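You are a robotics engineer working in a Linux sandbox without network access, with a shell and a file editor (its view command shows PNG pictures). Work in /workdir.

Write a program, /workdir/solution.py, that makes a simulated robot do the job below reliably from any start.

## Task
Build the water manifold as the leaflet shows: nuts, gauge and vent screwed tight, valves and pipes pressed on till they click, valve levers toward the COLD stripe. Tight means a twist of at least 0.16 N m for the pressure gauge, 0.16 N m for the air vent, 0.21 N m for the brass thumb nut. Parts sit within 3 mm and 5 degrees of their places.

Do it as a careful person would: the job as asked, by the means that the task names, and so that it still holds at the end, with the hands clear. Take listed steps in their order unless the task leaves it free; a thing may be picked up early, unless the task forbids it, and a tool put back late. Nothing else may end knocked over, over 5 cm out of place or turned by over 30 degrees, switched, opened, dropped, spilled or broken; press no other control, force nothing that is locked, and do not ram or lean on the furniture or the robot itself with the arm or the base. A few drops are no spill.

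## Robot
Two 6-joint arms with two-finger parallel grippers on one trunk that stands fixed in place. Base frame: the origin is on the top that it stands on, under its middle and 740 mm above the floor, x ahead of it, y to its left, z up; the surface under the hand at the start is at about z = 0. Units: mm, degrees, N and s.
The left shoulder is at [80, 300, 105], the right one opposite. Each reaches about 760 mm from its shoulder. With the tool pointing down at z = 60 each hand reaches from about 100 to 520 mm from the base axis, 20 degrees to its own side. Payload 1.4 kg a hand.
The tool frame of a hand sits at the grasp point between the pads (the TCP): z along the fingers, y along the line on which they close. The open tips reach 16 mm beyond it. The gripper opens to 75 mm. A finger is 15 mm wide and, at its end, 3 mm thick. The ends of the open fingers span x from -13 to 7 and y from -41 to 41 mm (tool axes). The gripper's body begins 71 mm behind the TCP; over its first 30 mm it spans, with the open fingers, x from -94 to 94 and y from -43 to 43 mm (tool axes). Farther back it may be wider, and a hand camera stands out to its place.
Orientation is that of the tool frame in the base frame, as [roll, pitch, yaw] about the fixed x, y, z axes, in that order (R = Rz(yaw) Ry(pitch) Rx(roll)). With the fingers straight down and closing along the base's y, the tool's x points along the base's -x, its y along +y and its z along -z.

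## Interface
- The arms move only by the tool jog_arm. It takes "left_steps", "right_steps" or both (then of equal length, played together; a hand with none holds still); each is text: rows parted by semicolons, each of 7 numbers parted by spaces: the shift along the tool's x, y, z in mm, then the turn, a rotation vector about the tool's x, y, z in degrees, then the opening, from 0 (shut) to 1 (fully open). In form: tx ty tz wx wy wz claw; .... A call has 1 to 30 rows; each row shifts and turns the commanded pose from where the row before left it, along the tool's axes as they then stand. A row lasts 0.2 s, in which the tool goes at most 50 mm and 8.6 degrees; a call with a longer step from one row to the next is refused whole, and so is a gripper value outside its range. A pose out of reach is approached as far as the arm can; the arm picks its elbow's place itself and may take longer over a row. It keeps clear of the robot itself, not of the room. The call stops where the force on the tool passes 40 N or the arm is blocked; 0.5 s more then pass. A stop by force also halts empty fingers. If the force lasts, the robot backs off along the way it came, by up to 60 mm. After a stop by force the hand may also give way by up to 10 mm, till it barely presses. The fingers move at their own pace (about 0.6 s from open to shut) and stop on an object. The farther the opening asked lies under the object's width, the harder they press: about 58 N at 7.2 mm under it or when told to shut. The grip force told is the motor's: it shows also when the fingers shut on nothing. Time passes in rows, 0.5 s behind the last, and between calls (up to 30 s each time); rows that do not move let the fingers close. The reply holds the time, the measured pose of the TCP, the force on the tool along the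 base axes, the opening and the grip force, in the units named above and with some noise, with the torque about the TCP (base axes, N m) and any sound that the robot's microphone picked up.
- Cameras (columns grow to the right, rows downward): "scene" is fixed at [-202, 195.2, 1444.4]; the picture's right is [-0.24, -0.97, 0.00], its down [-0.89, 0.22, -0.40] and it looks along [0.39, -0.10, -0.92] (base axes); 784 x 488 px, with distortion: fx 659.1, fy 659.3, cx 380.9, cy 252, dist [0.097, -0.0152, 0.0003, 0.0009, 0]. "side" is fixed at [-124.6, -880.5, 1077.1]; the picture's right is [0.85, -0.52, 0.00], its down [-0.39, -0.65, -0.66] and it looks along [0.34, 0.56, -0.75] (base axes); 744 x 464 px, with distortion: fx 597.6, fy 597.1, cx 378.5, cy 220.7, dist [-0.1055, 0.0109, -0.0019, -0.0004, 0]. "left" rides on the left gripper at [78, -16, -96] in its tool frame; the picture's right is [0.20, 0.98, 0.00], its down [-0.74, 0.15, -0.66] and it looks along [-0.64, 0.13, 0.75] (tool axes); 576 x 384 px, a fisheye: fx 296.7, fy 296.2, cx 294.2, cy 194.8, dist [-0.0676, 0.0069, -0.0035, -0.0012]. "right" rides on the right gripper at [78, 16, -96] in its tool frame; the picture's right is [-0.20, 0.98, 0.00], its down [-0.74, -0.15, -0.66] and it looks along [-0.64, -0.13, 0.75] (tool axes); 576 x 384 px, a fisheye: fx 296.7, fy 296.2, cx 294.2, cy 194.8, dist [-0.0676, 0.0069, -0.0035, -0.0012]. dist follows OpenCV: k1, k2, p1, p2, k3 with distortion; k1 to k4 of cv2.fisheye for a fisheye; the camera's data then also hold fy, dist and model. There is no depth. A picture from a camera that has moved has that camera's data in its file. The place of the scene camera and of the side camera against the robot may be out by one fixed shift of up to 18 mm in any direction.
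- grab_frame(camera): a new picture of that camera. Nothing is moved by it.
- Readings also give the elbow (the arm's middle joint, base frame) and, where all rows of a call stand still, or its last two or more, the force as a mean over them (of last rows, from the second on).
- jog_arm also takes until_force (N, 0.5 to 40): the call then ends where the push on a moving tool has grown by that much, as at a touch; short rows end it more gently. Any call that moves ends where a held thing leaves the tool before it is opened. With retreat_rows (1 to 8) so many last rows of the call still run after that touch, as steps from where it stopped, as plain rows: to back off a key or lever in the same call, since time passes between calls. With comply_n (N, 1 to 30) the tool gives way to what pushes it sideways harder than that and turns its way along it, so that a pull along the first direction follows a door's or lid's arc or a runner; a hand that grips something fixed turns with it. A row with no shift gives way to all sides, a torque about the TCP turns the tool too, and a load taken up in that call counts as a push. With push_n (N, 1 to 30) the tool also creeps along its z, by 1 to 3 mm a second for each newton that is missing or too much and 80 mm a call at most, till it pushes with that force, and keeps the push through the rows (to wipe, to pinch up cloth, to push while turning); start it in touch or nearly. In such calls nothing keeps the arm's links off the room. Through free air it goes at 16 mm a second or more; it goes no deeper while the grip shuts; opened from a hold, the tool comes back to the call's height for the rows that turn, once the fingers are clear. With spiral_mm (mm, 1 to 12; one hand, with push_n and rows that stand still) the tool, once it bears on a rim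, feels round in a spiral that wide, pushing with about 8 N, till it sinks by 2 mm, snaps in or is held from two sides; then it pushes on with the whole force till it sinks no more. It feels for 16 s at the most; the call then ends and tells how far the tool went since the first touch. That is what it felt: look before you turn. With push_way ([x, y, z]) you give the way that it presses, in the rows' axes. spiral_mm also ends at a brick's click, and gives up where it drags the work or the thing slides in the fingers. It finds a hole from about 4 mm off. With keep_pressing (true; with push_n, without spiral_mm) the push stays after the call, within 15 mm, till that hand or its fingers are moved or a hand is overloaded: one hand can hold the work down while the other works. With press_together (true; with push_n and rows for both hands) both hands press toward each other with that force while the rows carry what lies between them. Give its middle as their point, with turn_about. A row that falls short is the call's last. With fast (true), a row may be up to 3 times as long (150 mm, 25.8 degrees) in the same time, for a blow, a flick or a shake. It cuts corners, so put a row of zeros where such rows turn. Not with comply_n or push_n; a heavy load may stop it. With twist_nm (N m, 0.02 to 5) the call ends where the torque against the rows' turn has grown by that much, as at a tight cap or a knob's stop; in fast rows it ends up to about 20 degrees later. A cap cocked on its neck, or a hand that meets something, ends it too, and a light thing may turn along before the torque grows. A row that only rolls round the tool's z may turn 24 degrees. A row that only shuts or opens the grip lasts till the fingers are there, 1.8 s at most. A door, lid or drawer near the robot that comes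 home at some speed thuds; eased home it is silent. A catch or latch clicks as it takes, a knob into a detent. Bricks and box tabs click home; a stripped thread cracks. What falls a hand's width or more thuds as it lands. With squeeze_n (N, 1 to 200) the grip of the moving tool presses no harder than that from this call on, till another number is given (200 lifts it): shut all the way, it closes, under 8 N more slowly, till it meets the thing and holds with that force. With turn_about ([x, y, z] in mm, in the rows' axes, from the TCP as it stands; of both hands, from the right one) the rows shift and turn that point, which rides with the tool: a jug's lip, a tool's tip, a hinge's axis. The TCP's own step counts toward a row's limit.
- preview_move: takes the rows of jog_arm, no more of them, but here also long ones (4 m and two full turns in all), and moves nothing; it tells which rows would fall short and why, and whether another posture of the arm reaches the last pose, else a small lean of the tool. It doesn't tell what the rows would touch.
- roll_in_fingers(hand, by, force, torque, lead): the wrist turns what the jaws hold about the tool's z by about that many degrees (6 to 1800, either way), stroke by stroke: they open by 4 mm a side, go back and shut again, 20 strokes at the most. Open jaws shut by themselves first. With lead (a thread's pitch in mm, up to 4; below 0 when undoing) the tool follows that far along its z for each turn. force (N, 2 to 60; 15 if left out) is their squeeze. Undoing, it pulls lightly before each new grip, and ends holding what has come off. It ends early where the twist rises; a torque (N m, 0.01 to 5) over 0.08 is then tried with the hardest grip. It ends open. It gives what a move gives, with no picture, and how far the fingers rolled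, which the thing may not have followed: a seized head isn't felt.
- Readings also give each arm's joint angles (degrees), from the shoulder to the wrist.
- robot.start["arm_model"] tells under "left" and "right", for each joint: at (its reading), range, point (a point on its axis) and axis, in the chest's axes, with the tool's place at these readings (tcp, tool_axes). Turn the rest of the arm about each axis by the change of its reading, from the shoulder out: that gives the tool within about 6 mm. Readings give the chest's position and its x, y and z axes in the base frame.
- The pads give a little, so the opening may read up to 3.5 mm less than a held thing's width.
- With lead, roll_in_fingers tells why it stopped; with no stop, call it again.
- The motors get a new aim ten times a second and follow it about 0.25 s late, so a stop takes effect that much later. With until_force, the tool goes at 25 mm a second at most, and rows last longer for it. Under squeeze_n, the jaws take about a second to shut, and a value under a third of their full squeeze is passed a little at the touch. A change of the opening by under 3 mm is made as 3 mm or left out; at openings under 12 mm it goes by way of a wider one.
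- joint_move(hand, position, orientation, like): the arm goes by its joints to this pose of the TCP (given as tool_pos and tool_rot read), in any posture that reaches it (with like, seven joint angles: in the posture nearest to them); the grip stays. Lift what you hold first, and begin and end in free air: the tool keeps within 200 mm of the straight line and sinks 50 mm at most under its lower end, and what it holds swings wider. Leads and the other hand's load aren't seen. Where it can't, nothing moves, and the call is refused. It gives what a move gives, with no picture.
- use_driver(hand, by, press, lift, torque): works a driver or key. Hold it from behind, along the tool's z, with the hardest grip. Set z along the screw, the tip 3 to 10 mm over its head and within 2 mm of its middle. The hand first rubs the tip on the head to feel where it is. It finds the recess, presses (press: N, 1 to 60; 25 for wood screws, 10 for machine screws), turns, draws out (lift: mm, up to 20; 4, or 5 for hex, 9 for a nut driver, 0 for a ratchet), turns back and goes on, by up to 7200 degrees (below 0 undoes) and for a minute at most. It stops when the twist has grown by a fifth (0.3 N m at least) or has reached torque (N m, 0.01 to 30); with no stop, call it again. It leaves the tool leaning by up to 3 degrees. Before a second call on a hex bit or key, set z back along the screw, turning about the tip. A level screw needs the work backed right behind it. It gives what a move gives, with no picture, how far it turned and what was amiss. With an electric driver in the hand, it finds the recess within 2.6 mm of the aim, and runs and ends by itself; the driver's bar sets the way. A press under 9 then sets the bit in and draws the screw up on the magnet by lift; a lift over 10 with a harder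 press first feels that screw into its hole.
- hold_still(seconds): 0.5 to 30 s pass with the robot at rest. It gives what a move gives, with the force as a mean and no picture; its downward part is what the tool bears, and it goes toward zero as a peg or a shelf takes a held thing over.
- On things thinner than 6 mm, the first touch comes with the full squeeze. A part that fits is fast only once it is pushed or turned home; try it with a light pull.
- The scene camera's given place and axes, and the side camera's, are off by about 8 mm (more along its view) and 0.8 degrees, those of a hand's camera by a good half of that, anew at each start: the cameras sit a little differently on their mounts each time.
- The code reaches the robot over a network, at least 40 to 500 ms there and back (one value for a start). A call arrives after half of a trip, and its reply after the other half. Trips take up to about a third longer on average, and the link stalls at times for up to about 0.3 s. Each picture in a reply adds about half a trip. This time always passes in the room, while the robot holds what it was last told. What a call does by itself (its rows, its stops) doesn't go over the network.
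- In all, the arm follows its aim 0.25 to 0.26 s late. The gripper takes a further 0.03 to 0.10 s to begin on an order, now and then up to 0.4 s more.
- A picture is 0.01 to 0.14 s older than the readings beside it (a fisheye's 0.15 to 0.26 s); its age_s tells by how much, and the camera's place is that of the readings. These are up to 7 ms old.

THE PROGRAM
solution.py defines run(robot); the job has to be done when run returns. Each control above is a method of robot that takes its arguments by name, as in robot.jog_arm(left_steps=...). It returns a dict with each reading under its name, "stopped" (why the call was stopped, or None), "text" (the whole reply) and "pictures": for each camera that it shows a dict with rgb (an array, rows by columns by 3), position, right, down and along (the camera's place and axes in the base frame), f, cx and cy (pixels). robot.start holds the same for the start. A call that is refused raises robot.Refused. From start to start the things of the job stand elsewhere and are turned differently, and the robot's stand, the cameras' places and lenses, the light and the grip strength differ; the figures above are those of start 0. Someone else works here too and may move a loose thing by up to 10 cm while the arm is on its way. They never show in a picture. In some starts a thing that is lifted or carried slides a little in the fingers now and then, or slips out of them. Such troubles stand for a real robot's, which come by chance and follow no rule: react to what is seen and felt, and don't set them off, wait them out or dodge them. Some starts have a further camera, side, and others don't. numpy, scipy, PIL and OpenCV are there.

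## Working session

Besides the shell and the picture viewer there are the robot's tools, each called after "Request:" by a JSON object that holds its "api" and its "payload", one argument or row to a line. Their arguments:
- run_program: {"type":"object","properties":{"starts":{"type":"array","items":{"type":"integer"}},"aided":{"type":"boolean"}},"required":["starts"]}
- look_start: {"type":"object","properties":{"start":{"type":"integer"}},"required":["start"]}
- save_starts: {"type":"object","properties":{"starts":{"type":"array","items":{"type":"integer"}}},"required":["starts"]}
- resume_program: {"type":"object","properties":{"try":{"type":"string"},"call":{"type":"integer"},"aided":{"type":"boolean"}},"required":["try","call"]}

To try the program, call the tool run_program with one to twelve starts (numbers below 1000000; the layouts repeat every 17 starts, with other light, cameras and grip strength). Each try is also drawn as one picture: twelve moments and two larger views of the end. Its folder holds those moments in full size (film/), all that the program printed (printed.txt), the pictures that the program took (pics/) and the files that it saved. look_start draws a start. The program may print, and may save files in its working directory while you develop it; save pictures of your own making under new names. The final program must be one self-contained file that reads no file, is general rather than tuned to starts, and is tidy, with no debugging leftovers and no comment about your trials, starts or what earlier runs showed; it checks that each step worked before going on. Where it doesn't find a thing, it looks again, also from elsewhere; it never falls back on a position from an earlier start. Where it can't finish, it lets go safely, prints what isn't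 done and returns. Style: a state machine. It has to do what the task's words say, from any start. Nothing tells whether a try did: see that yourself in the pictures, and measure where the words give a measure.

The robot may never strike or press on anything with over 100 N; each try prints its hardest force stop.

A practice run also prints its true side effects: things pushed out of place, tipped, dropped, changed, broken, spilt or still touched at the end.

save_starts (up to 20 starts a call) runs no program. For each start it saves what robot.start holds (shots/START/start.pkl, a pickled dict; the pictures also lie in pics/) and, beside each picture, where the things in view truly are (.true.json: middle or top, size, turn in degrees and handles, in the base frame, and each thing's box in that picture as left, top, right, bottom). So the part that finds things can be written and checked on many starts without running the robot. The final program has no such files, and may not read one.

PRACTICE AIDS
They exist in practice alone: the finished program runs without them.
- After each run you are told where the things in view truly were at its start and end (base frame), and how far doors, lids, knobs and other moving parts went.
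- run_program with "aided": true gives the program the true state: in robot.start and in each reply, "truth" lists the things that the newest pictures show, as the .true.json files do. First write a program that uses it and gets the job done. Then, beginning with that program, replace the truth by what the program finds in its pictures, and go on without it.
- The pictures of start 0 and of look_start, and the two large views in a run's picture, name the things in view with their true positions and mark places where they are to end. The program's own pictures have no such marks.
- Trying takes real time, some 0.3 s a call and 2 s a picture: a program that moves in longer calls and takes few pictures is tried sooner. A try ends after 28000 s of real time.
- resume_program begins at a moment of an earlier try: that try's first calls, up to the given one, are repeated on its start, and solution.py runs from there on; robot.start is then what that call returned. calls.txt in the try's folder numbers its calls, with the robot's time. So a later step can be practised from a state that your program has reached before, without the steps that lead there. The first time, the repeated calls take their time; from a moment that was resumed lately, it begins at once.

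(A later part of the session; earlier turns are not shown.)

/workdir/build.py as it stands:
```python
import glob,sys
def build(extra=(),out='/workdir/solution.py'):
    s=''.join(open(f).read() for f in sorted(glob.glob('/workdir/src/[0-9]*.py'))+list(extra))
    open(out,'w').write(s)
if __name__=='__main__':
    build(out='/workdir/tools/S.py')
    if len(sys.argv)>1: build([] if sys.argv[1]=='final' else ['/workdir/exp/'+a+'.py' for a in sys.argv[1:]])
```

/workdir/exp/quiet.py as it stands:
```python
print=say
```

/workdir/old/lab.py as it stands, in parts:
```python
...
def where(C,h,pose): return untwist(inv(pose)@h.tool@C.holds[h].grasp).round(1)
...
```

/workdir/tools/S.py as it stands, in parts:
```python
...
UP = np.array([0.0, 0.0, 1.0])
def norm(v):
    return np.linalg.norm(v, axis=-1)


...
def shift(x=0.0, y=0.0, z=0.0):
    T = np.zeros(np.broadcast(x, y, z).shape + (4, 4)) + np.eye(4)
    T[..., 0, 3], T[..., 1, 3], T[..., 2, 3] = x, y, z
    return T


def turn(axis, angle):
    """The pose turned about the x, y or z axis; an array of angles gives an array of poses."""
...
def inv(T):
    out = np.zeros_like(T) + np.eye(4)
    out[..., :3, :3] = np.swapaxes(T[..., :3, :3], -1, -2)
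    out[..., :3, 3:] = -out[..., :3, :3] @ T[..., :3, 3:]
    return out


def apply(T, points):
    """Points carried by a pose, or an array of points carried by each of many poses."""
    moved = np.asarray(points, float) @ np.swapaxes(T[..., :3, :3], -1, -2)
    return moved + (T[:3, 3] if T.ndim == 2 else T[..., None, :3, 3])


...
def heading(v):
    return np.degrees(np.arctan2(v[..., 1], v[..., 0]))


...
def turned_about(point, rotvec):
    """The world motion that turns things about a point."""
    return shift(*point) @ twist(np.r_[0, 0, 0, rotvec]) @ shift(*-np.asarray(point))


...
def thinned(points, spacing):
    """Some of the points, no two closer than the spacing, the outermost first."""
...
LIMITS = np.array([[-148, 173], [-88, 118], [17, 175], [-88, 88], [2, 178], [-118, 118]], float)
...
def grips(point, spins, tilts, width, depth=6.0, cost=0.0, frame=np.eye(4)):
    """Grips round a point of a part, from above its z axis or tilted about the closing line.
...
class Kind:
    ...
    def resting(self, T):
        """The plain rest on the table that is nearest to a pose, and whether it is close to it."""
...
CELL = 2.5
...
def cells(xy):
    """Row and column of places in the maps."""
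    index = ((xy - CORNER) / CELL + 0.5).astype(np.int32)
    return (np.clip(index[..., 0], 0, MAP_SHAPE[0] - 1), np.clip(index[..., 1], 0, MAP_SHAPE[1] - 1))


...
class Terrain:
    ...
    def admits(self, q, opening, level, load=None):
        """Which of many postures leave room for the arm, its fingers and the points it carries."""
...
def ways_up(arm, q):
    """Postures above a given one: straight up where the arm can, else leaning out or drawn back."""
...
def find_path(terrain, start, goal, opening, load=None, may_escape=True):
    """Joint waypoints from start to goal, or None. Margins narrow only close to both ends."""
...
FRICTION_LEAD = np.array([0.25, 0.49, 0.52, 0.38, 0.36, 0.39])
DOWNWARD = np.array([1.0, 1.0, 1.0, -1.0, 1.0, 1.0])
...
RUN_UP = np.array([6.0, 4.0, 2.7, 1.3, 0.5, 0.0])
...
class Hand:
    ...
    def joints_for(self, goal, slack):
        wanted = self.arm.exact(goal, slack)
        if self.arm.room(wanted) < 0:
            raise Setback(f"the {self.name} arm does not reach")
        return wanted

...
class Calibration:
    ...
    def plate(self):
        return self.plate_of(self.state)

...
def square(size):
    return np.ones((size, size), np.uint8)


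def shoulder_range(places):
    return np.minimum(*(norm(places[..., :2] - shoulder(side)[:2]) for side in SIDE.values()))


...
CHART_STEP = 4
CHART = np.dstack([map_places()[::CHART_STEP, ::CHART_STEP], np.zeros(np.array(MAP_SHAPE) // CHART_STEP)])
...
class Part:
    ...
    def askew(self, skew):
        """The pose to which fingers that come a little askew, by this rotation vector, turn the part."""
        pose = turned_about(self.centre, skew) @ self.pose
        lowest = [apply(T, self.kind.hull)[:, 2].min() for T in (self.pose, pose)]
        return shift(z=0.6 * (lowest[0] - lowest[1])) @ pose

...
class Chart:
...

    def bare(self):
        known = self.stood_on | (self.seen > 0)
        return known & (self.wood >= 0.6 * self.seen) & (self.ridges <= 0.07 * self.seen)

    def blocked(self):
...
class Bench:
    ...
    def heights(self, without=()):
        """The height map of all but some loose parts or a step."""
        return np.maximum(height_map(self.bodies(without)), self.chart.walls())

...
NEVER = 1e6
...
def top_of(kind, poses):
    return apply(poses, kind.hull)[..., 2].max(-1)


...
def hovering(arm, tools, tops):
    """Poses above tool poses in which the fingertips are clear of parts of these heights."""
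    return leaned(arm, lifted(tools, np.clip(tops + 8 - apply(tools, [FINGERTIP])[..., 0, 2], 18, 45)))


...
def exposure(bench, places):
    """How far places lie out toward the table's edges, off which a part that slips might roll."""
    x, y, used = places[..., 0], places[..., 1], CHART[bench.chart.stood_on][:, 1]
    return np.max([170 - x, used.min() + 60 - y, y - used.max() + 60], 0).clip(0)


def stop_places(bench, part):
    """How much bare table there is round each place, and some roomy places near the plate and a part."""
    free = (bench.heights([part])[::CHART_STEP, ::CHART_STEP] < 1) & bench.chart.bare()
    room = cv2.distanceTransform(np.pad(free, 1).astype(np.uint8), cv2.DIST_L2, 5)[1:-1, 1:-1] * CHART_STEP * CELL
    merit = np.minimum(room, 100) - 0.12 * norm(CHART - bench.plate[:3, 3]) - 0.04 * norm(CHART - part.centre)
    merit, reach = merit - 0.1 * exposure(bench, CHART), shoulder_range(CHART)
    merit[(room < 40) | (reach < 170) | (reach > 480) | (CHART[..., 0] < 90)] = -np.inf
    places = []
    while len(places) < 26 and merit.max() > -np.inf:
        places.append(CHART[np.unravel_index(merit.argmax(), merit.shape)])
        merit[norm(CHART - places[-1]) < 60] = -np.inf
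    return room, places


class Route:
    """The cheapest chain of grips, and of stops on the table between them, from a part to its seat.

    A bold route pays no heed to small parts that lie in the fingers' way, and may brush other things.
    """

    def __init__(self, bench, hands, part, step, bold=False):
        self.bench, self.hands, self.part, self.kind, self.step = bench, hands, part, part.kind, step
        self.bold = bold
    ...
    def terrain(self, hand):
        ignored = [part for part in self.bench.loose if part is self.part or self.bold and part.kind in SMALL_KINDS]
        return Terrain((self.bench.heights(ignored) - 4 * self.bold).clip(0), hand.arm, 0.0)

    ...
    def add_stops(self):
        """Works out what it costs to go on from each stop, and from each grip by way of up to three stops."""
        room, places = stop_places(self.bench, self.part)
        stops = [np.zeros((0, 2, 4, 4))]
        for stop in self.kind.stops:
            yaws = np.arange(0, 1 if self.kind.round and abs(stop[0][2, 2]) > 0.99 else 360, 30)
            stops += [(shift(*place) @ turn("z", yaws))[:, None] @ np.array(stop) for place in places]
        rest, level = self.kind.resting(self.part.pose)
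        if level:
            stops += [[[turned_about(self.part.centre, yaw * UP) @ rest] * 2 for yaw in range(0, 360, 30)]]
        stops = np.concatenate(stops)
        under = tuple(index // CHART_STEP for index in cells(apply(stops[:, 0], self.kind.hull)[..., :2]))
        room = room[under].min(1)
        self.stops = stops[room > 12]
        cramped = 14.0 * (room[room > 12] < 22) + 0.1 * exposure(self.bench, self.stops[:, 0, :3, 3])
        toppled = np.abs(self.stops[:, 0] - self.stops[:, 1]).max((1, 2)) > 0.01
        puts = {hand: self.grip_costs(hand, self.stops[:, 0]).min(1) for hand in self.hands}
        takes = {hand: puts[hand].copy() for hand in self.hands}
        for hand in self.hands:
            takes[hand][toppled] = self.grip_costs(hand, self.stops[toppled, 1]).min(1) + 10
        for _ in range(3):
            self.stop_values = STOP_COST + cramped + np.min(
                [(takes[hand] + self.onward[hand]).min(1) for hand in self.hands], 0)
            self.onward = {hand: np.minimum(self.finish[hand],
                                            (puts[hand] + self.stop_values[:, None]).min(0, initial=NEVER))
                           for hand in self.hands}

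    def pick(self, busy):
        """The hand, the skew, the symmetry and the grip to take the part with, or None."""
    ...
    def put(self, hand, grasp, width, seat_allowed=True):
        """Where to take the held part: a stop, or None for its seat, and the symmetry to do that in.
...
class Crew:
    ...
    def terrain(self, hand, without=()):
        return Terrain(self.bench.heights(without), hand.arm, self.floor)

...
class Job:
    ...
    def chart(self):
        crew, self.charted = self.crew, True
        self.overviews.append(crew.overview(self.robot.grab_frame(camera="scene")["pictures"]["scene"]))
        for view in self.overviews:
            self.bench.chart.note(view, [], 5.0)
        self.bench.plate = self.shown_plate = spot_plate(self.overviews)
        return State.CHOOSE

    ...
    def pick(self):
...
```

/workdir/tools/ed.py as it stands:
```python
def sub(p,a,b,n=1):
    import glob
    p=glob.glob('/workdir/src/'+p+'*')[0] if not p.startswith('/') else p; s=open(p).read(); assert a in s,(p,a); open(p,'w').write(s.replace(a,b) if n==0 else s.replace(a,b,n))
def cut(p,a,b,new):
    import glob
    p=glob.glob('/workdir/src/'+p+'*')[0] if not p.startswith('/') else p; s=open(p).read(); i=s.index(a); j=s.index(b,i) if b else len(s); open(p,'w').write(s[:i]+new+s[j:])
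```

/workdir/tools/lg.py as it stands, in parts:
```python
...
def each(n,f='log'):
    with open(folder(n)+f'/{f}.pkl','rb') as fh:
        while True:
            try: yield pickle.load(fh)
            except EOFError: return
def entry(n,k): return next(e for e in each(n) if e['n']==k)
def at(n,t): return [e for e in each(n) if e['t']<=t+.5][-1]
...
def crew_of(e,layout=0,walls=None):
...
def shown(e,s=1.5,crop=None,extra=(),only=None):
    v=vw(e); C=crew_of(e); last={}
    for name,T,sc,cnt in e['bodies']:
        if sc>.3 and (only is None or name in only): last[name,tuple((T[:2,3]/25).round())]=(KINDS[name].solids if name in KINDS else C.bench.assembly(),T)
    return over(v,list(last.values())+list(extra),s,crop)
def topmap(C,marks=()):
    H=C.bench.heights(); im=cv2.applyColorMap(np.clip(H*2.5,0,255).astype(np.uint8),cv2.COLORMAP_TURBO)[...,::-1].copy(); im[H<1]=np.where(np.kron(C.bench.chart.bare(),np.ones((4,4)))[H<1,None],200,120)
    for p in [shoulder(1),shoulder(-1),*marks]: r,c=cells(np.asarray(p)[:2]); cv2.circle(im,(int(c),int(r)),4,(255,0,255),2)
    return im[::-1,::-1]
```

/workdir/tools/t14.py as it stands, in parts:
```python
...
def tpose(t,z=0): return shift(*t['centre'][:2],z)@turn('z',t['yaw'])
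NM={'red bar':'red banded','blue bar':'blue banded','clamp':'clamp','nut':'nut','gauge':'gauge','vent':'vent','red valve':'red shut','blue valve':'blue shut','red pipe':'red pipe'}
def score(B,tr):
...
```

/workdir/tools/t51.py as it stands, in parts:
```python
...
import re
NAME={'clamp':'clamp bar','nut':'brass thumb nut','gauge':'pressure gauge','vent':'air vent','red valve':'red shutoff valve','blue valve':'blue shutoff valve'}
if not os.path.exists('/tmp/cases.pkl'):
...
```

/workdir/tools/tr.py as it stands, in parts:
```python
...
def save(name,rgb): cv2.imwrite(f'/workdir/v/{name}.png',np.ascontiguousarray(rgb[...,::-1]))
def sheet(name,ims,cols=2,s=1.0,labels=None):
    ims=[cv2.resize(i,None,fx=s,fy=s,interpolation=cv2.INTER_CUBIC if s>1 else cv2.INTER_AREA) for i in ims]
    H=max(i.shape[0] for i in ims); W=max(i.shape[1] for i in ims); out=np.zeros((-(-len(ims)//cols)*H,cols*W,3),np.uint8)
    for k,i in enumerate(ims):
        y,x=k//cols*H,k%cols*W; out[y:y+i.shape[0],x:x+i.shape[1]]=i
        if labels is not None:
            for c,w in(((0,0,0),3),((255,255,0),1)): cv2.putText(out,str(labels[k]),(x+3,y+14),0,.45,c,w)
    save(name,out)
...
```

View /workdir/v/a.png

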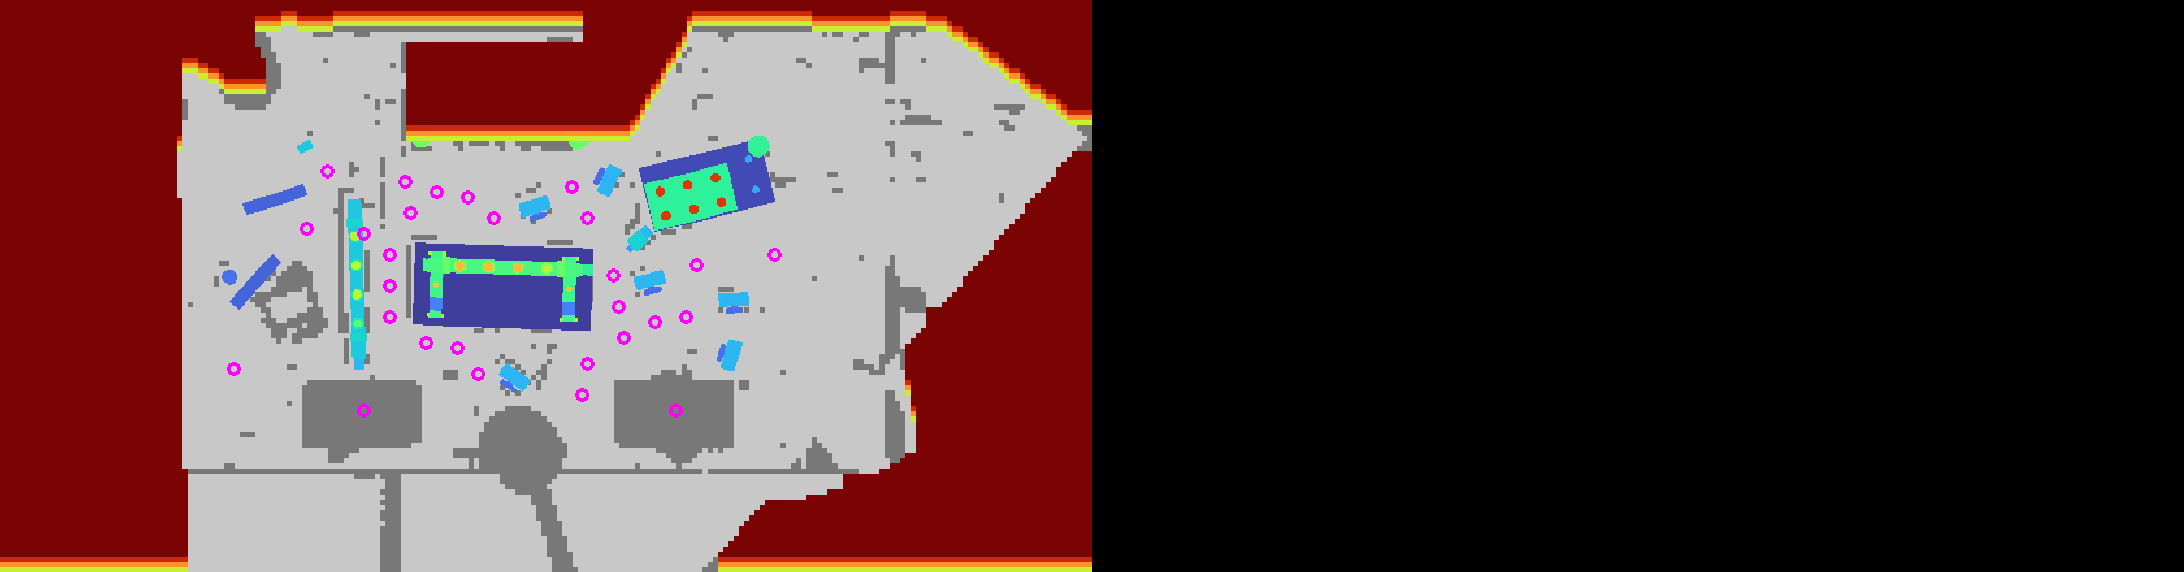

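View /workdir/runs/018_start101/film.png

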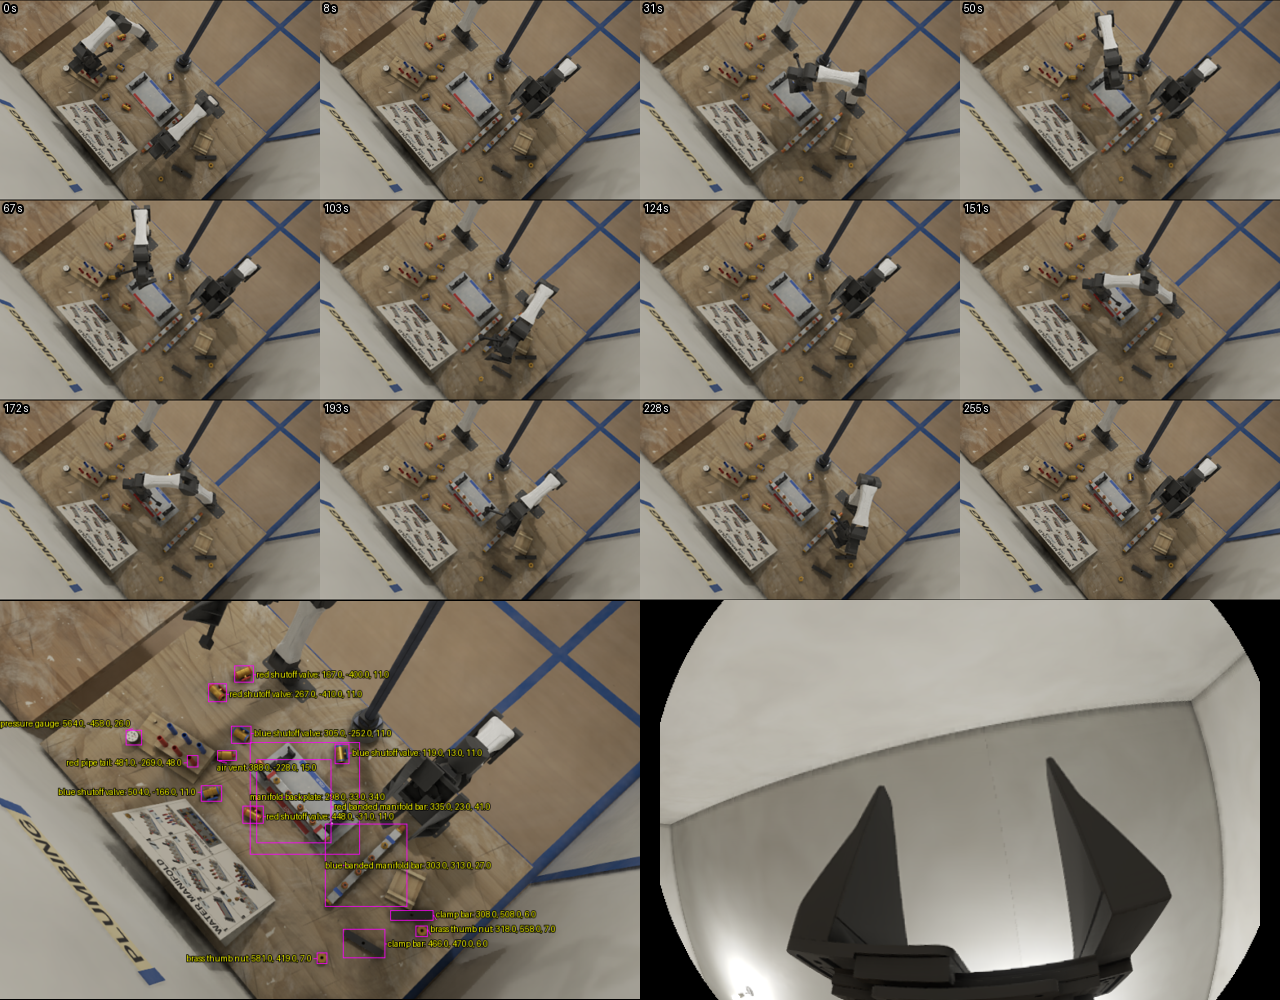

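```bash
cd /workdir/tools && cat > e5.py <<'EOF'
from ed import *
sub('08','''    def bare(self):
        known = self.stood_on | (self.seen > 0)
        return known & (self.wood >= 0.6 * self.seen) & (self.ridges <= 0.07 * self.seen)
''','''    def bare(self, speckled=False):
        """Where there is nothing but table. Specks and thin lines on it are mostly grain or shadow."""
        known = self.stood_on | (self.seen > 0)
        rough = ((self.wood < 0.6 * self.seen) | (self.ridges > 0.07 * self.seen)).astype(np.uint8)
        if speckled:
            rough &= cv2.dilate(cv2.morphologyEx(rough, cv2.MORPH_OPEN, square(3)), square(5))
        return known & (rough == 0)
''')
cut('09','def stop_places(bench, part):','class Route:','''def stops_for(bench, part):
    """Many pairs of a pose in which to let go of a part and of the rest it comes to, and the room round each."""
    kind, empty = part.kind, bench.heights([part])[::CHART_STEP, ::CHART_STEP] < 1
    clean, speckled = (cv2.distanceTransform(np.pad(empty & bench.chart.bare(lax), 1).astype(np.uint8), cv2.DIST_L2, 5)
                       for lax in (False, True))
    room = np.maximum(clean, np.minimum(speckled, 2))[1:-1, 1:-1] * CHART_STEP * CELL

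    def room_round(points):
        return room[tuple(index // CHART_STEP for index in cells(points[..., :2]))].min(-1)

    places = CHART[::2, ::2].reshape(-1, 3)
    places = places[(np.abs(shoulder_range(places) - 340) < 170) & (places[:, 0] > 90)]
    appeal = -0.12 * norm(places - bench.plate[:3, 3]) - 0.04 * norm(places - part.centre)
    appeal -= 0.1 * exposure(bench, places)
    rest, level = kind.resting(part.pose)
    stops = [[turned_about(part.centre, yaw * UP) @ rest] * 2 for yaw in range(0, 360 * bool(level), 30)]
    for stop in np.array(kind.stops):
        footprint = thinned(apply(stop[0], kind.hull) * [1, 1, 0], kind.radius / 12)
        yaws = np.arange(0, 1 if kind.round and abs(stop[0, 2, 2]) > 0.99 else 360, 15 if kind.radius > 100 else 30)
        for spin in turn("z", yaws):
            spare = room_round(places[:, None] + apply(spin, footprint))
            merit = np.where(spare > 12, np.minimum(spare, 70) + appeal, -np.inf)
            for _ in range(24):
                if merit.max() > -np.inf:
                    place = places[merit.argmax()]
                    stops.append(shift(*place) @ spin @ stop)
                    merit[norm(places - place) < 60] = -np.inf
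    stops = np.array(stops).reshape(-1, 2, 4, 4)
    spare = room_round(apply(stops[:, 0], kind.hull))
    return stops[spare > 12], spare[spare > 12]


''')
cut('09','        room, places = stop_places(self.bench, self.part)','        toppled =','''        self.stops, room = stops_for(self.bench, self.part)
        cramped = 14.0 * (room < 22) + 0.1 * exposure(self.bench, self.stops[:, 0, :3, 3])
''')
EOF
python e5.py; cd ..; python build.py; awk 'length>120{print FILENAME": "FNR}' src/*.py; cd tools; cat > t82.py <<'EOF'
from lg import *
import time
e=at('018_start101',222); C=crew_of(e,101); B=C.bench
for name,k in (('blue bar',1),('clamp',2),('nut',4),('vent',6),('red valve',8)):
    p=[p for p in B.loose if p.kind.name==name][0]
    t=time.process_time(); st=stops_for(B,p); t1=time.process_time()
    R=Route(B,C.hands,p,B.steps[k]); R.add_stops(); c=R.pick(C.busy)
    print(name,len(R.stops),(st[1]>22).sum(),(R.stop_values<NEVER).sum(),c and (c[0].name,c[3],R.onward[c[0]][c[3]]),round(t1-t,2),round(time.process_time()-t1,2))
    if k==1: marks=st[0][:,0,:3,3]; s=R.put(c[0],inv(p.kind.grips[c[3]]),25)[0]; print(s[0][:3,3],heading(s[0][:3,0]))
im=topmap(C,marks); lax=np.kron(B.chart.bare(True),np.ones((4,4)))[::-1,::-1]; im=im.copy(); im[(im==120).all(-1)&(lax>0)]=(200,160,160)
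Image.fromarray(cv2.resize(im,None,fx=1.3,fy=1.3,interpolation=cv2.INTER_NEAREST)).save('/workdir/v/a.png')
EOF
python t82.py
```

```text
blue bar 1230 78 1209 ('left', np.int64(10), np.float64(31.021784209962675)) 0.19 2.74
[410. 360.   0.] 90.0
clamp 585 258 582 ('left', np.int64(4), np.float64(0.4837654465161277)) 0.09 1.42
nut 34 17 34 ('left', np.int64(5), np.float64(0.4256007376123518)) 0.01 0.27
vent 320 164 320 ('right', np.int64(29), np.float64(42.678389923899864)) 0.05 1.68
red valve 875 474 873 ('left', np.int64(122), np.float64(24.58591915675828)) 0.09 1.01Traceback (most recent call last):
  File "/workdir/tools/t82.py", line 11, in <module>
    Image.fromarray(cv2.resize(im,None,fx=1.3,fy=1.3,interpolation=cv2.INTER_NEAREST)).save('/workdir/v/a.png')
    ^^^^^
NameError: name 'Image' is not defined
```

```bash
cd /workdir/tools; sed -i '1a from PIL import Image' t82.py; sed -i 's/im=topmap(C,marks)/im=topmap(C,marks[:0])/' t82.py; python t82.py >/dev/null && echo ok
```

```text
ok
```

View /workdir/v/a.png

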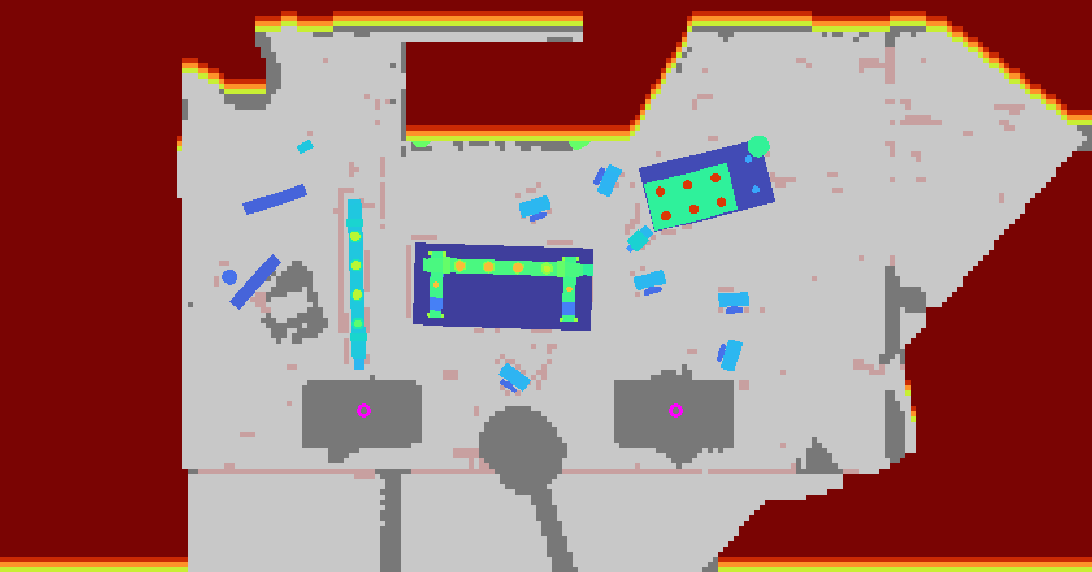

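```bash
cd /workdir/tools && cat > e6.py <<'EOF'
from ed import *
sub('09','''    places = places[(np.abs(shoulder_range(places) - 340) < 170) & (places[:, 0] > 90)]
''','''    places = places[(np.abs(shoulder_range(places) - 340) < 170) & (exposure(bench, places) < 85)]
''')
EOF
python e6.py; cd ..; python build.py; awk -F'[][]' '$2>=228 && $2<=360' runs/018_start120/say.txt | cut -c1-150 | grep -v 'Setback in\|RECOVER\|anchor'; echo; awk -F'[][]' '$2>=325 && $2<=470' runs/018_start99/say.txt | cut -c1-150 | grep -v 'Setback in\|RECOVER\|anchor'
```

```text
[231] PICK 3:clamp ([418.5, 561.0, 13.7], 0.46)
[231]    route left grip 5  tilt 10 finish 2 onward 2
[246]    #37 took q0.46 [418.5, 561.0, 13.7] width 23.3 F [-0.1, -0.3, -2.2]
[246] CARRY 3:clamp 
[246]    #38 feel 0.39 [-0.1, 0.1, -1.3] [0.1, 0.6, 1.0]
[246] ENTER 3:clamp 
[252]    #39 feel 0.60 [-1.4, -0.6, -1.0] [1.0, 0.8, -0.3]
[252]    #39 seat [('assembly', 0.66, 1058)] [0.0, -0.3, 1.3, 0.3, 0.2, 0.1]
[259]    peck [-0.6, 2.2, 17.3] tilt 12 F [2.3, -3.3, 7.1]
[266]    peck [-0.7, 2.1, 17.4] tilt 12 F [3.4, -2.3, 6.4]
[271]    peck [-1.0, 3.6, 18.8] tilt 12 F [3.6, -3.2, 7.4]
[276]    peck [-0.7, 2.2, 17.2] tilt 12 F [2.7, -3.0, 6.8]
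[277]   ## Setback the clamp does not go onto its seat 
[278] CARRY 3:clamp 
[278]    #40 feel 0.46 [-1.4, -0.1, -0.0] [0.1, -0.2, 0.1]
[278] ENTER 3:clamp 
[280]    #41 feel 0.57 [-1.9, -0.1, 0.2] [0.2, 0.8, -0.4]
[280]    #41 seat [('assembly', 0.65, 1063)] [0.1, -0.4, 1.2, 0.3, 0.1, -0.0]
[284]    peck [0.8, 2.1, 17.7] tilt 13 F [2.4, -3.4, 8.3]
[289]    peck [1.1, 2.2, 17.8] tilt 13 F [3.6, -3.5, 8.3]
[294]    peck [0.4, 2.0, 18.0] tilt 13 F [2.9, -3.3, 6.1]
[299]    peck [0.7, 2.1, 18.0] tilt 13 F [-0.9, -0.1, 4.4]
[301]   ## Setback the clamp does not go onto its seat 
[302] CARRY 3:clamp 
[302]    #42 feel 0.46 [0.9, -0.0, -0.2] [0.1, 0.1, -0.1]
[302] ENTER 3:clamp 
[304]    #43 feel 0.57 [-0.3, 0.0, 0.1] [-0.1, 0.2, -0.0]
[304]    #43 seat [('assembly', 0.66, 1043)] [0.0, -0.3, 1.4, 0.4, 0.1, 0.0]
[308]    peck [0.1, 2.0, 17.5] tilt 13 F [3.9, -3.2, 7.3]
[313]    peck [0.4, 2.1, 17.6] tilt 13 F [2.4, -2.7, 6.3]
[318]    peck [0.3, 2.2, 17.8] tilt 13 F [1.9, -2.0, 6.2]
[325]    peck [-0.2, 1.8, 17.7] tilt 13 F [2.7, -2.0, 7.3]
[326]   ## Setback the clamp does not go onto its seat 
[327] CARRY 3:clamp 
[327]    #44 feel 0.41 [0.4, -0.1, -0.2] [0.2, -0.2, -0.0]
[327]    stop at [220.0, 520.0, 0.0]
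[336]    #45 feel 0.64 [0.9, 0.1, 0.1] [-0.1, 0.5, -0.1]
[342] PICK 3:clamp ([221.6, 527.9, 5.8], 0.45)
[342]    route left grip 5  tilt 10 finish 2 onward 2
[352]    #46 took q0.94 [220.7, 527.4, 6.7] width 21.1 F [0.5, 0.3, -2.3]
[352] CARRY 3:clamp 
[352]    #47 feel 0.85 [-1.5, 0.7, 1.7] [-1.2, -1.9, 0.7]
[352] ENTER 3:clamp 
[358]    #48 feel 0.79 [-0.3, 0.2, 0.5] [-0.1, -0.3, -0.0]
[358]    #48 seat [('assembly', 0.64, 1073)] [0.4, -0.7, 0.9, 0.3, 0.1, -0.0]

[327]    #42 took q0.66 [272.2, 405.5, 5.9] width 21.0 F [-0.3, 0.1, -1.7]
[327] CARRY 3:clamp 
[327]    #43 feel 0.81 [0.0, 0.2, -0.2] [-0.2, -0.5, 0.1]
[327] ENTER 3:clamp 
[333]    #44 feel 0.95 [0.2, -0.1, -0.3] [0.1, 0.2, -0.1]
[333]    #44 seat [('assembly', 0.62, 550)] [0.3, 0.1, -0.3, -0.3, 0.0, 0.1]
[340]    peck [-0.3, -0.4, 9.4] tilt 20 F [4.8, -3.4, 0.2]
[342]    laid True [0.1, -0.1, 1.3]
[346] CHECK 3:clamp 
[346]    #45 seat [('assembly', 0.51, 954)] [0.1, 0.6, -0.4, -0.4, 0.2, -0.0]
[346]    placed? fit 0.61 n88 share 0.76 vis 1.00 [-0.3, -0.0, 1.2, 0.1, 0.1, -0.1] turned 0 fast True
[346]    truth clamp bar [128.1, -0.5, 48.0] 0 0 [42.0, 54.0] plate [298.0, -16.0] 2.0
[346] PICK 2:clamp ([477.9, 386.6, 17.8], 0.65)
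[346] INSPECT 2:clamp ([477.9, 386.6, 17.8], 0.65)
[352] PICK 2:clamp ([478.6, 386.3, 17.9], 0.95)
[352]   ## Setback there is no way to grip the clamp 
[352] INSPECT 2:clamp ([478.6, 386.3, 17.9], 0.95)
[363] PICK 2:clamp ([479.3, 386.3, 17.9], 0.95)
[363]   ## Setback there is no way to grip the clamp 
[363] PICK 2:clamp ([482.1, 396.0, 35.4], 0.47)
[363]    route left grip 7  tilt 4 finish 3 onward 3
[370] INSPECT 2:clamp ([482.1, 396.0, 35.4], 0.47)
[375]   ## Setback the clamp is not made out 
[375] INSPECT 2:clamp ([482.1, 396.0, 35.4], 0.47)
[379]   ## Setback the clamp is not made out 
[379] INSPECT 2:clamp ([479.0, 386.3, 18.5], 0.97)
[391] PICK 2:clamp ([479.1, 386.2, 18.7], 0.97)
[391]   ## Setback there is no way to grip the clamp 
[391] INSPECT 2:clamp ([479.1, 386.2, 18.7], 0.97)
[396] PICK 2:clamp ([479.0, 386.0, 17.9], 0.98)
[396]    route left grip 6  tilt 9 finish 2 onward 2
[409]    #53 took q0.98 [479.1, 385.6, 17.9] width 21.1 F [-0.5, 0.3, -1.8]
[409] CARRY 2:clamp 
[409]    #54 feel 0.91 [-0.1, 0.3, 0.6] [-0.2, -0.6, 0.3]
[409] ENTER 2:clamp 
[415]    #55 feel 0.85 [0.4, -0.3, -1.0] [0.8, 0.5, -0.5]
[415]    #55 seat [('assembly', 0.69, 875)] [-0.4, 2.2, 1.1, -0.3, 0.1, -0.1]
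[422]    peck [-0.7, -0.2, 10.9] tilt 21 F [1.1, 0.5, 0.4]
[424]    laid True [-0.9, -0.9, -1.5]
[428] CHECK 2:clamp 
[428]    #56 seat [('assembly', 0.55, 1217)] [-0.4, 1.4, 0.6, -0.4, 0.2, -0.2]
[428]    placed? fit 0.67 n105 share 0.80 vis 1.00 [-1.1, -0.5, -0.5, -0.3, -0.2, 0.3] turned 0 fast True
[428]    truth clamp bar [-129.1, -0.5, 48.0] 0 0 [42.0, 54.0] plate [298.0, -16.0] 2.0
[434] SEARCH left lacking ['blue valve'] -> CHOOSE
[434] PICK 5:nut ([454.1, 379.5, 7.0], 0.68)
[434]    route left grip 8  tilt 20 finish 21 onward 21
[448]    #58 took q0.89 [454.4, 378.4, 6.9] width 25.3 F [0.1, -0.4, -2.2]
[448] CARRY 5:nut 
[448]    #59 feel 0.91 [-1.1, 0.0, -0.6] [0.0, -0.3, -0.1]
[448] ENTER 5:nut 
[453]    #60 feel 0.94 [-0.0, 0.1, 0.1] [-0.0, 0.2, -0.2]
[453]    #60 seat [('assembly', 0.69, 556)] [1.4, -0.7, 0.8, -0.3, 0.0, 0.1]
[458]    peck [-0.7, 0.7, 6.5] tilt 20 F [5.7, -4.7, 3.2]
[463]    stroke lag 0.4 off [-1.8, -1.4, -1.7] w 25.3 turned 0 M 0.04 {} 
[463]    screwed on 135.0 [-1.7, -1.3, 5.6]
[468] CHECK 5:nut 
[468]    #61 seat [('assembly', 0.52, 1144)] [0.1, 0.2, 0.1, -0.5, -0.1, 0.1]
[468]    placed? fit 0.81 n52 share 0.89 vis 1.00 [-0.6, -0.2, 0.2, 0.1, -0.1, 0.4] turned 135 fast False
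[468]    truth brass thumb nut [127.1, 0.6, 68.0] -132 0 [61.0, 75.0] plate [298.0, -16.0] 2.0
[468] FASTEN 5:nut 
[468]    strokes right tilt 10 span 160.0
```

```bash
cd /workdir; f(){ awk -F'[][]' "\$2>=$2 && \$2<=$3" runs/018_start$1/say.txt | cut -c1-190 | grep -v 'Setback in\|RECOVER\|anchor\|stroke lag'; echo; }; f 126 1020 1062; f 126 1175 1210; f 128 1050 1090; f 128 1175 1215; f 128 1395 1440
```

```text
[1022]    ! ['screw_down', 'stroke', 'sweep'] stopped in row 8 (right hand): the torque grew by the amount asked; the commanded pose is now the measured one
[1027]    ! ['screw_down', 'stroke', 'sweep'] stopped in row 4 (right hand): the torque grew by the amount asked; the commanded pose is now the measured one
[1032]    ! ['screw_down', 'stroke', 'sweep'] stopped in row 4 (right hand): the torque grew by the amount asked; the commanded pose is now the measured one
[1037]    ! ['screw_down', 'stroke', 'sweep'] stopped in row 4 (right hand): the torque grew by the amount asked; the commanded pose is now the measured one
[1042] CHECK 6:vent 
[1042]    #67 seat [('assembly', 0.63, 1082), ('red bar', 0.53, 345)] [0.2, 0.4, 0.1, -0.3, -0.1, -0.1]
[1042]    placed? fit 0.72 n98 share 0.74 vis 1.00 [-0.1, 0.2, 1.8, -0.0, -0.0, -0.1] turned 1081 fast True
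[1042]    truth air vent [84.1, 37.7, 76.0] -69 0 [48.0, 103.0] plate [334.0, -190.0] -177.0
[1042] PICK 8:red valve ([281.1, -579.1, 11.1], 0.67)
[1042]    route right grip 122  tilt 45 finish 999 onward 27
[1042]   ## Setback the right arm has no free way 
[1042] INSPECT 8:red valve ([281.1, -579.1, 11.1], 0.67)
[1049] PICK 8:red valve ([280.8, -579.9, 12.6], 0.8)
[1049]    route right grip 173  tilt 0 finish 999 onward 47
[1062]    #69 took q0.80 [280.9, -579.7, 12.7] width 55.5 F [-0.9, 0.8, -1.9]
[1062] CARRY 8:red valve 
[1062]    #70 feel 0.74 [-0.2, 0.3, -1.6] [0.4, 0.3, 0.0]
[1062]    stop at [296.0, -74.2, 12.5]

[1175]    #81 feel 0.74 [0.3, 0.1, -0.4] [-0.1, 0.1, -0.1]
[1183] PICK 9:red valve ([390.3, -55.4, 11.0], 0.45)
[1183]    route right grip 122  tilt 45 finish 999 onward 22
[1194]    #82 took q0.72 [390.8, -55.1, 12.4] width 37.2 F [0.0, -1.1, -2.6]
[1194] CARRY 9:red valve 
[1194]    #83 feel 0.59 [-0.3, -0.1, -0.9] [0.7, -1.5, -0.0]
[1194]    stop at [290.0, -470.0, 0.0]
[1194]   ## Setback the right arm has no free way 
[1196] CARRY 9:red valve 
[1196]    #84 feel 0.63 [0.2, 0.1, -0.5] [-0.2, -0.3, 0.1]
[1196]    stop at [290.0, -410.0, 0.0]
[1206]    #85 feel 0.68 [-0.0, 0.0, -0.3] [-0.2, 0.1, 1.0]

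[1052]    ! ['screw_down', 'stroke', 'sweep'] stopped in row 4 (left hand): the torque grew by the amount asked; the commanded pose is now the measured one
[1056] CHECK 6:vent 
[1056]    #77 seat [('assembly', 0.64, 749), ('red bar', 0.54, 165)] [0.9, -0.5, 0.5, 0.2, -0.2, -0.0]
[1056]    placed? fit 0.74 n102 share 0.77 vis 1.00 [-0.2, 0.0, 1.6, -0.2, -0.3, 0.3] turned 1081 fast True
[1056]    truth air vent [84.8, 37.0, 76.0] 142 0 [48.0, 103.0] plate [273.0, 106.0] 88.0
[1056] PICK 10:red valve ([165.2, -188.9, 11.7], 0.76)
[1056]    route right grip 150  tilt 30 finish 999 onward 28
[1069]   ## Setback the right arm would meet the robot 
[1069] INSPECT 10:red valve ([167.1, -187.8, 12.8], 0.81)
[1072] PICK 10:red valve ([167.3, -186.8, 11.7], 0.81)
[1072]    route right grip 172  tilt 15 finish 999 onward 48
[1086]    #80 took q0.81 [166.6, -187.7, 12.4] width 55.7 F [-0.3, -0.8, -2.8]
[1086] CARRY 10:red valve 
[1086]    #81 feel 0.64 [0.3, 0.1, -1.1] [0.3, 0.6, 0.5]
[1086]    stop at [284.2, -224.0, 12.5]
[1089]    #82 feel 0.66 [-0.0, -0.0, -0.1] [0.1, 0.3, 0.1]

[1178]    #92 feel 0.71 [0.1, -0.1, -0.3] [0.5, -0.0, -0.1]
[1185] PICK 9:red valve ([396.9, 326.6, 11.0], 0.45)
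[1185]    route left grip 123  tilt 50 finish 999 onward 23
[1198]   ## Setback the fingers did not get hold of the red valve 
[1198] INSPECT 9:red valve ([397.2, 326.8, 12.6], 0.0)
[1206] PICK 9:red valve ([398.7, 325.3, 12.9], 0.76)
[1206]    route left grip 149  tilt 35 finish 999 onward 25

[1404]    #116 took q0.69 [240.0, -144.2, 11.3] width 37.4 F [0.5, 0.3, -3.7]
[1404] CARRY 13:blue valve 
[1404]    #117 feel 0.59 [-0.4, -0.0, -0.2] [0.3, -0.9, -1.4]
[1404]    stop at [320.0, 340.0, 0.0]
[1413]    #118 feel 0.53 [-0.8, -0.2, 0.5] [0.3, 0.1, 1.2]
[1415]    ! ['carry', 'set_down', 'settle'] stopped in row 6 (left hand): the held thing left the tool; the commanded pose is now the measured one
[1415]   ## Setback the left hand met something 
[1416] CARRY 13:blue valve 
[1416]    #119 feel 0.02 [0.4, 0.0, 0.4] [0.0, -0.1, -0.1]
[1416]    stop at [380.0, 350.0, 0.0]
[1420]    #120 feel 0.02 [-0.6, -0.0, -0.6] [-0.1, 0.2, 0.2]
[1428] INSPECT 13:blue valve ([389.1, 348.9, 28.0], 0.45)
[1431] PICK 13:blue valve ([397.0, 354.5, 29.5], 0.7)
[1431]    route left grip 31  tilt 0 finish 2 onward 2
```

```bash
cd /workdir/tools; cat t72.py | head; python t72.py 018_start128 1410 1428 | cut -c1-210; cat > t83.py <<'EOF'
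from lg import *
sheet('a',[shown(entry('018_start128',k),1.0) for k in (118,119,120,121)])
EOF
python t83.py; grep -n "def sheet" -A8 tr.py
```

```text
from lg import *
R,t0,t1=sys.argv[1],float(sys.argv[2]),float(sys.argv[3])
for t in each(R,'trace'):
    if t0<=t['t']<=t1: print(round(t['t'],1),t['hand'][0],t['by'][-1],t['q'].round(),'dq',(inverse(SIDE[t['hand']],t['aim'])-t['q']).round(1),t['tool'][:3,3].round(1),t['tool'][:3,2],t['opening'],t['r']['wrist_force'],t['r']['grip_width'],' '.join(t['text'])[:200])
1411.4 l follow [-40.   2. 114.  65.  52.  56.] dq [-0.7  0.8 -0.1  1.2 -1.5 -0.3] [333.9 355.4 133.4] [ 0.38 -0.48 -0.79] 0 [0.0, -1.6, 0.9] 37.4 
1413.0 l follow [-40.  16. 114.  66.  51.  56.] dq [-0.4  0.4 -0.5  0.8 -1.2 -0.1] [333.1 353.8  80. ] [ 0.23 -0.61 -0.75] 0 [-1.0, -2.6, -1.0] 37.4 
1415.3 l settle [-39.  19. 116.  64.  51.  59.] dq [ 0.8  1.2  0.9 -0.6  1.3  0.7] [328.5 346.9  60.3] [ 0.19 -0.64 -0.74] 0 [0.6, 0.3, 1.5] 22.7 stopped in row 6 (left hand): the held thing left the tool; the 
1416.5 l recover [-39.  19. 116.  64.  51.  59.] dq [ 0. -0. -0.  0.  0.  0.] [328.5 346.9  60.2] [ 0.19 -0.64 -0.74] 0 [0.8, -0.2, -0.6] 22.7 
1419.7 l follow [-35.  26.  99.  68.  49.  63.] dq [ 0.2  0.4 -0.9  1.3 -1.4  0.2] [393.  367.3  86.3] [ 0.24 -0.62 -0.75] 0 [-3.1, -1.7, -1.6] 22.7 
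1420.5 l anchor [-35.  26.  99.  68.  50.  63.] dq [ 0.1  0.  -0.1  0.1 -0.2 -0. ] [392.6 367.5  85.6] [ 0.24 -0.62 -0.75] 0 [-0.4, -0.6, 0.0] 22.7 
1422.8 l settle [-34.  28. 103.  65.  50.  66.] dq [ 0.7  1.2  0.7 -0.5  0.8  0.4] [387.2 356.3  59.9] [ 0.18 -0.64 -0.75] 0 [2.9, 4.2, 4.2] 22.7 
1424.4 l glide [-34.  28. 103.  65.  50.  66.] dq [ 0.6  2.   1.  -1.7  1.4 -0.2] [387.8 354.8  59. ] [ 0.19 -0.64 -0.74] 0 [-0.6, 3.6, 7.6] 22.7 
1425.5 l relax [-34.  28. 103.  65.  49.  66.] dq [ 0.2  0.1  0.  -0.2  0.2  0. ] [387.9 354.4  60.1] [ 0.19 -0.65 -0.74] 0 [0.3, 0.2, 0.2] 22.7 
1426.5 l set_opening [-34.  28. 103.  65.  49.  66.] dq [ 0.2  0.1  0.  -0.2  0.2  0.1] [387.8 354.4  60.1] [ 0.19 -0.65 -0.74] 57 [-0.1, 0.8, 0.6] 56.6 
7:def sheet(name,ims,cols=2,s=1.0,labels=None):
8-    ims=[cv2.resize(i,None,fx=s,fy=s,interpolation=cv2.INTER_CUBIC if s>1 else cv2.INTER_AREA) for i in ims]
9-    H=max(i.shape[0] for i in ims); W=max(i.shape[1] for i in ims); out=np.zeros((-(-len(ims)//cols)*H,cols*W,3),np.uint8)
10-    for k,i in enumerate(ims):
11-        y,x=k//cols*H,k%cols*W; out[y:y+i.shape[0],x:x+i.shape[1]]=i
12-        if labels is not None:
13-            for c,w in(((0,0,0),3),((255,255,0),1)): cv2.putText(out,str(labels[k]),(x+3,y+14),0,.45,c,w)
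14-    save(name,out)
15-def gam(im): return (255*(im/255.)**.75).astype(np.uint8)
```

View /workdir/v/a.png

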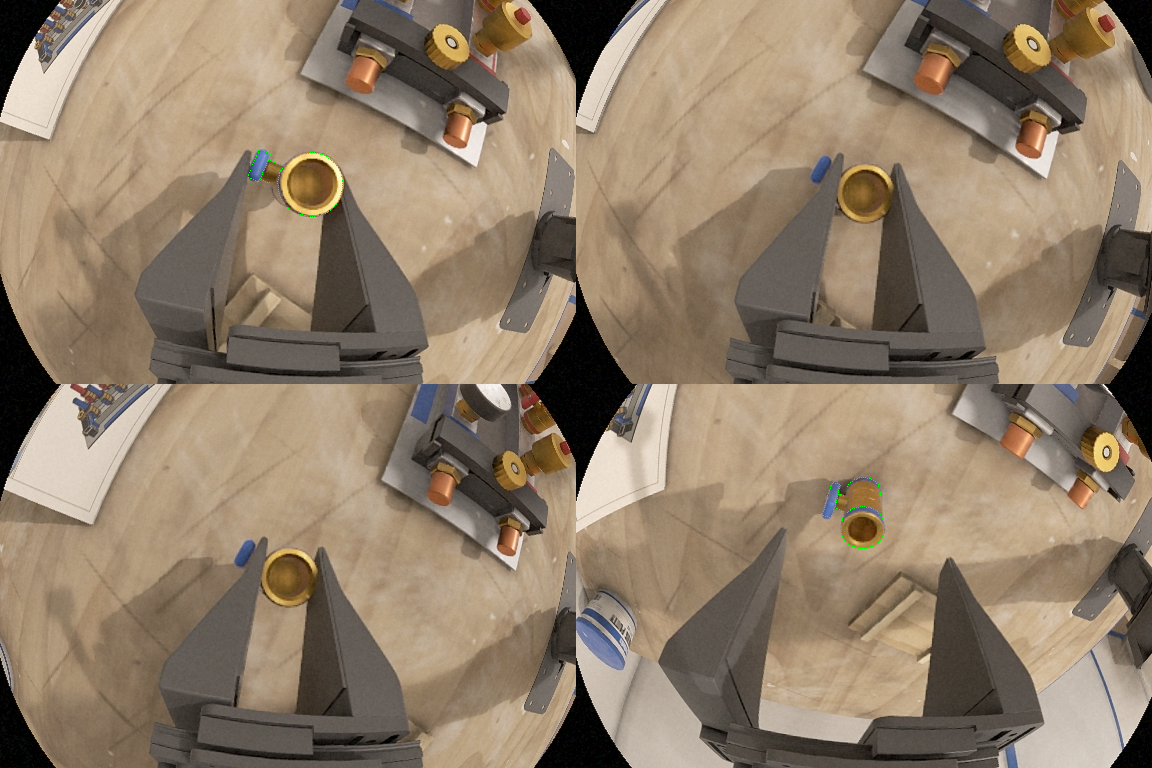

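```bash
cd /workdir/tools; cat > t84.py <<'EOF'
from lg import *
e=at('018_start126',1042); C=crew_of(e,126); B=C.bench
p=min(B.loose,key=lambda p:norm(p.centre-[281,-579,11])); R=Route(B,C.hands,p,B.steps[8])
hand,skew,sym,grip=R.pick(C.busy); kind=p.kind; planned=p.askew(skew)@sym@kind.grips[grip]
tool=hovering(hand.arm,planned,top_of(kind,p.pose)); print(hand.name,grip,hand.q)
q=hand.joints_for(tool,-1.0)-DOWNWARD*FRICTION_LEAD*RUN_UP[0]; q=np.clip(q,LIMITS[:,0]+1.5,LIMITS[:,1]-1.5); print(q,hand.arm.room(q))
T=C.terrain(hand); print([[bool(T.admits(x[None],75,l)[0]) for l in range(4)] for x in (hand.q,q)])
for o in (75,57): print(o,find_path(T,hand.q,q,o))
for x in ways_up(hand.arm,q): print(x.round(),hand.arm.room(x).round(1),[bool(T.admits(x[None],57,l)[0]) for l in range(4)])
print()
for x in ways_up(hand.arm,hand.q): print(x.round(),hand.arm.room(x).round(1),[bool(T.admits(x[None],57,l)[0]) for l in range(4)])
EOF
python t84.py
```

```text
right 122 [  31.1   -18.51  119.77   79.7    90.3  -113.2 ]
[-40.83  -4.94 129.81  16.28 119.75  31.95] 45.193009056195024
[[True, True, True, False], [False, False, False, False]]
75 None
57 None
[-41.  -5. 130.  16. 120.  32.] 45.2 [False, False, False, False]
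[-41.  -7. 125.  22. 120.  32.] 49.5 [False, False, False, False]
[-41.  -8. 121.  28. 120.  32.] 54.3 [False, False, False, False]
[-41.  -9. 113.  37. 120.  32.] 51.5 [False, False, False, False]
[-41.  -8. 102.  47. 120.  32.] 41.3 [False, False, False, False]
[-41.  -4.  85.  60. 120.  32.] 27.5 [False, False, False, False]
[-41. -13. 130.  16. 120.  32.] 45.2 [False, False, False, False]
[-41. -23. 130.  16. 120.  32.] 45.2 [False, False, False, False]
[-41. -37. 130.  16. 120.  32.] 45.2 [False, False, False, False]
[-41. -53. 130.  16. 120.  32.] 35.1 [False, False, False, False]
[-41. -37. 150.  16. 120.  32.] 25.2 [False, False, False, False]
[-41. -65. 165.  16. 120.  32.] 10.2 [False, False, False, False]

[  31.  -19.  120.   80.   90. -113.] 4.8 [True, True, True, False]
[  31.  -18.  114.   85.   90. -113.] 2.8 [True, True, True, False]
[  33.  -26.  114.   83.   93. -111.] 5.2 [True, True, True, True]
[  35.  -31.  111.   83.   95. -110.] 4.6 [True, True, True, True]
[  40.  -36.  107.   82.  100. -107.] 6.4 [True, True, True, True]
[  31.  -27.  120.   80.   90. -113.] 4.8 [True, True, True, False]
[  31.  -37.  120.   80.   90. -113.] 4.8 [True, True, True, True]
[  31.  -51.  120.   80.   90. -113.] 4.8 [True, True, True, True]
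[  31.  -67.  120.   80.   90. -113.] 4.8 [False, False, False, False]
[  31.  -51.  140.   80.   90. -113.] 4.8 [False, False, False, False]
[  31.  -79.  155.   80.   90. -113.] 4.8 [False, False, False, False]
```

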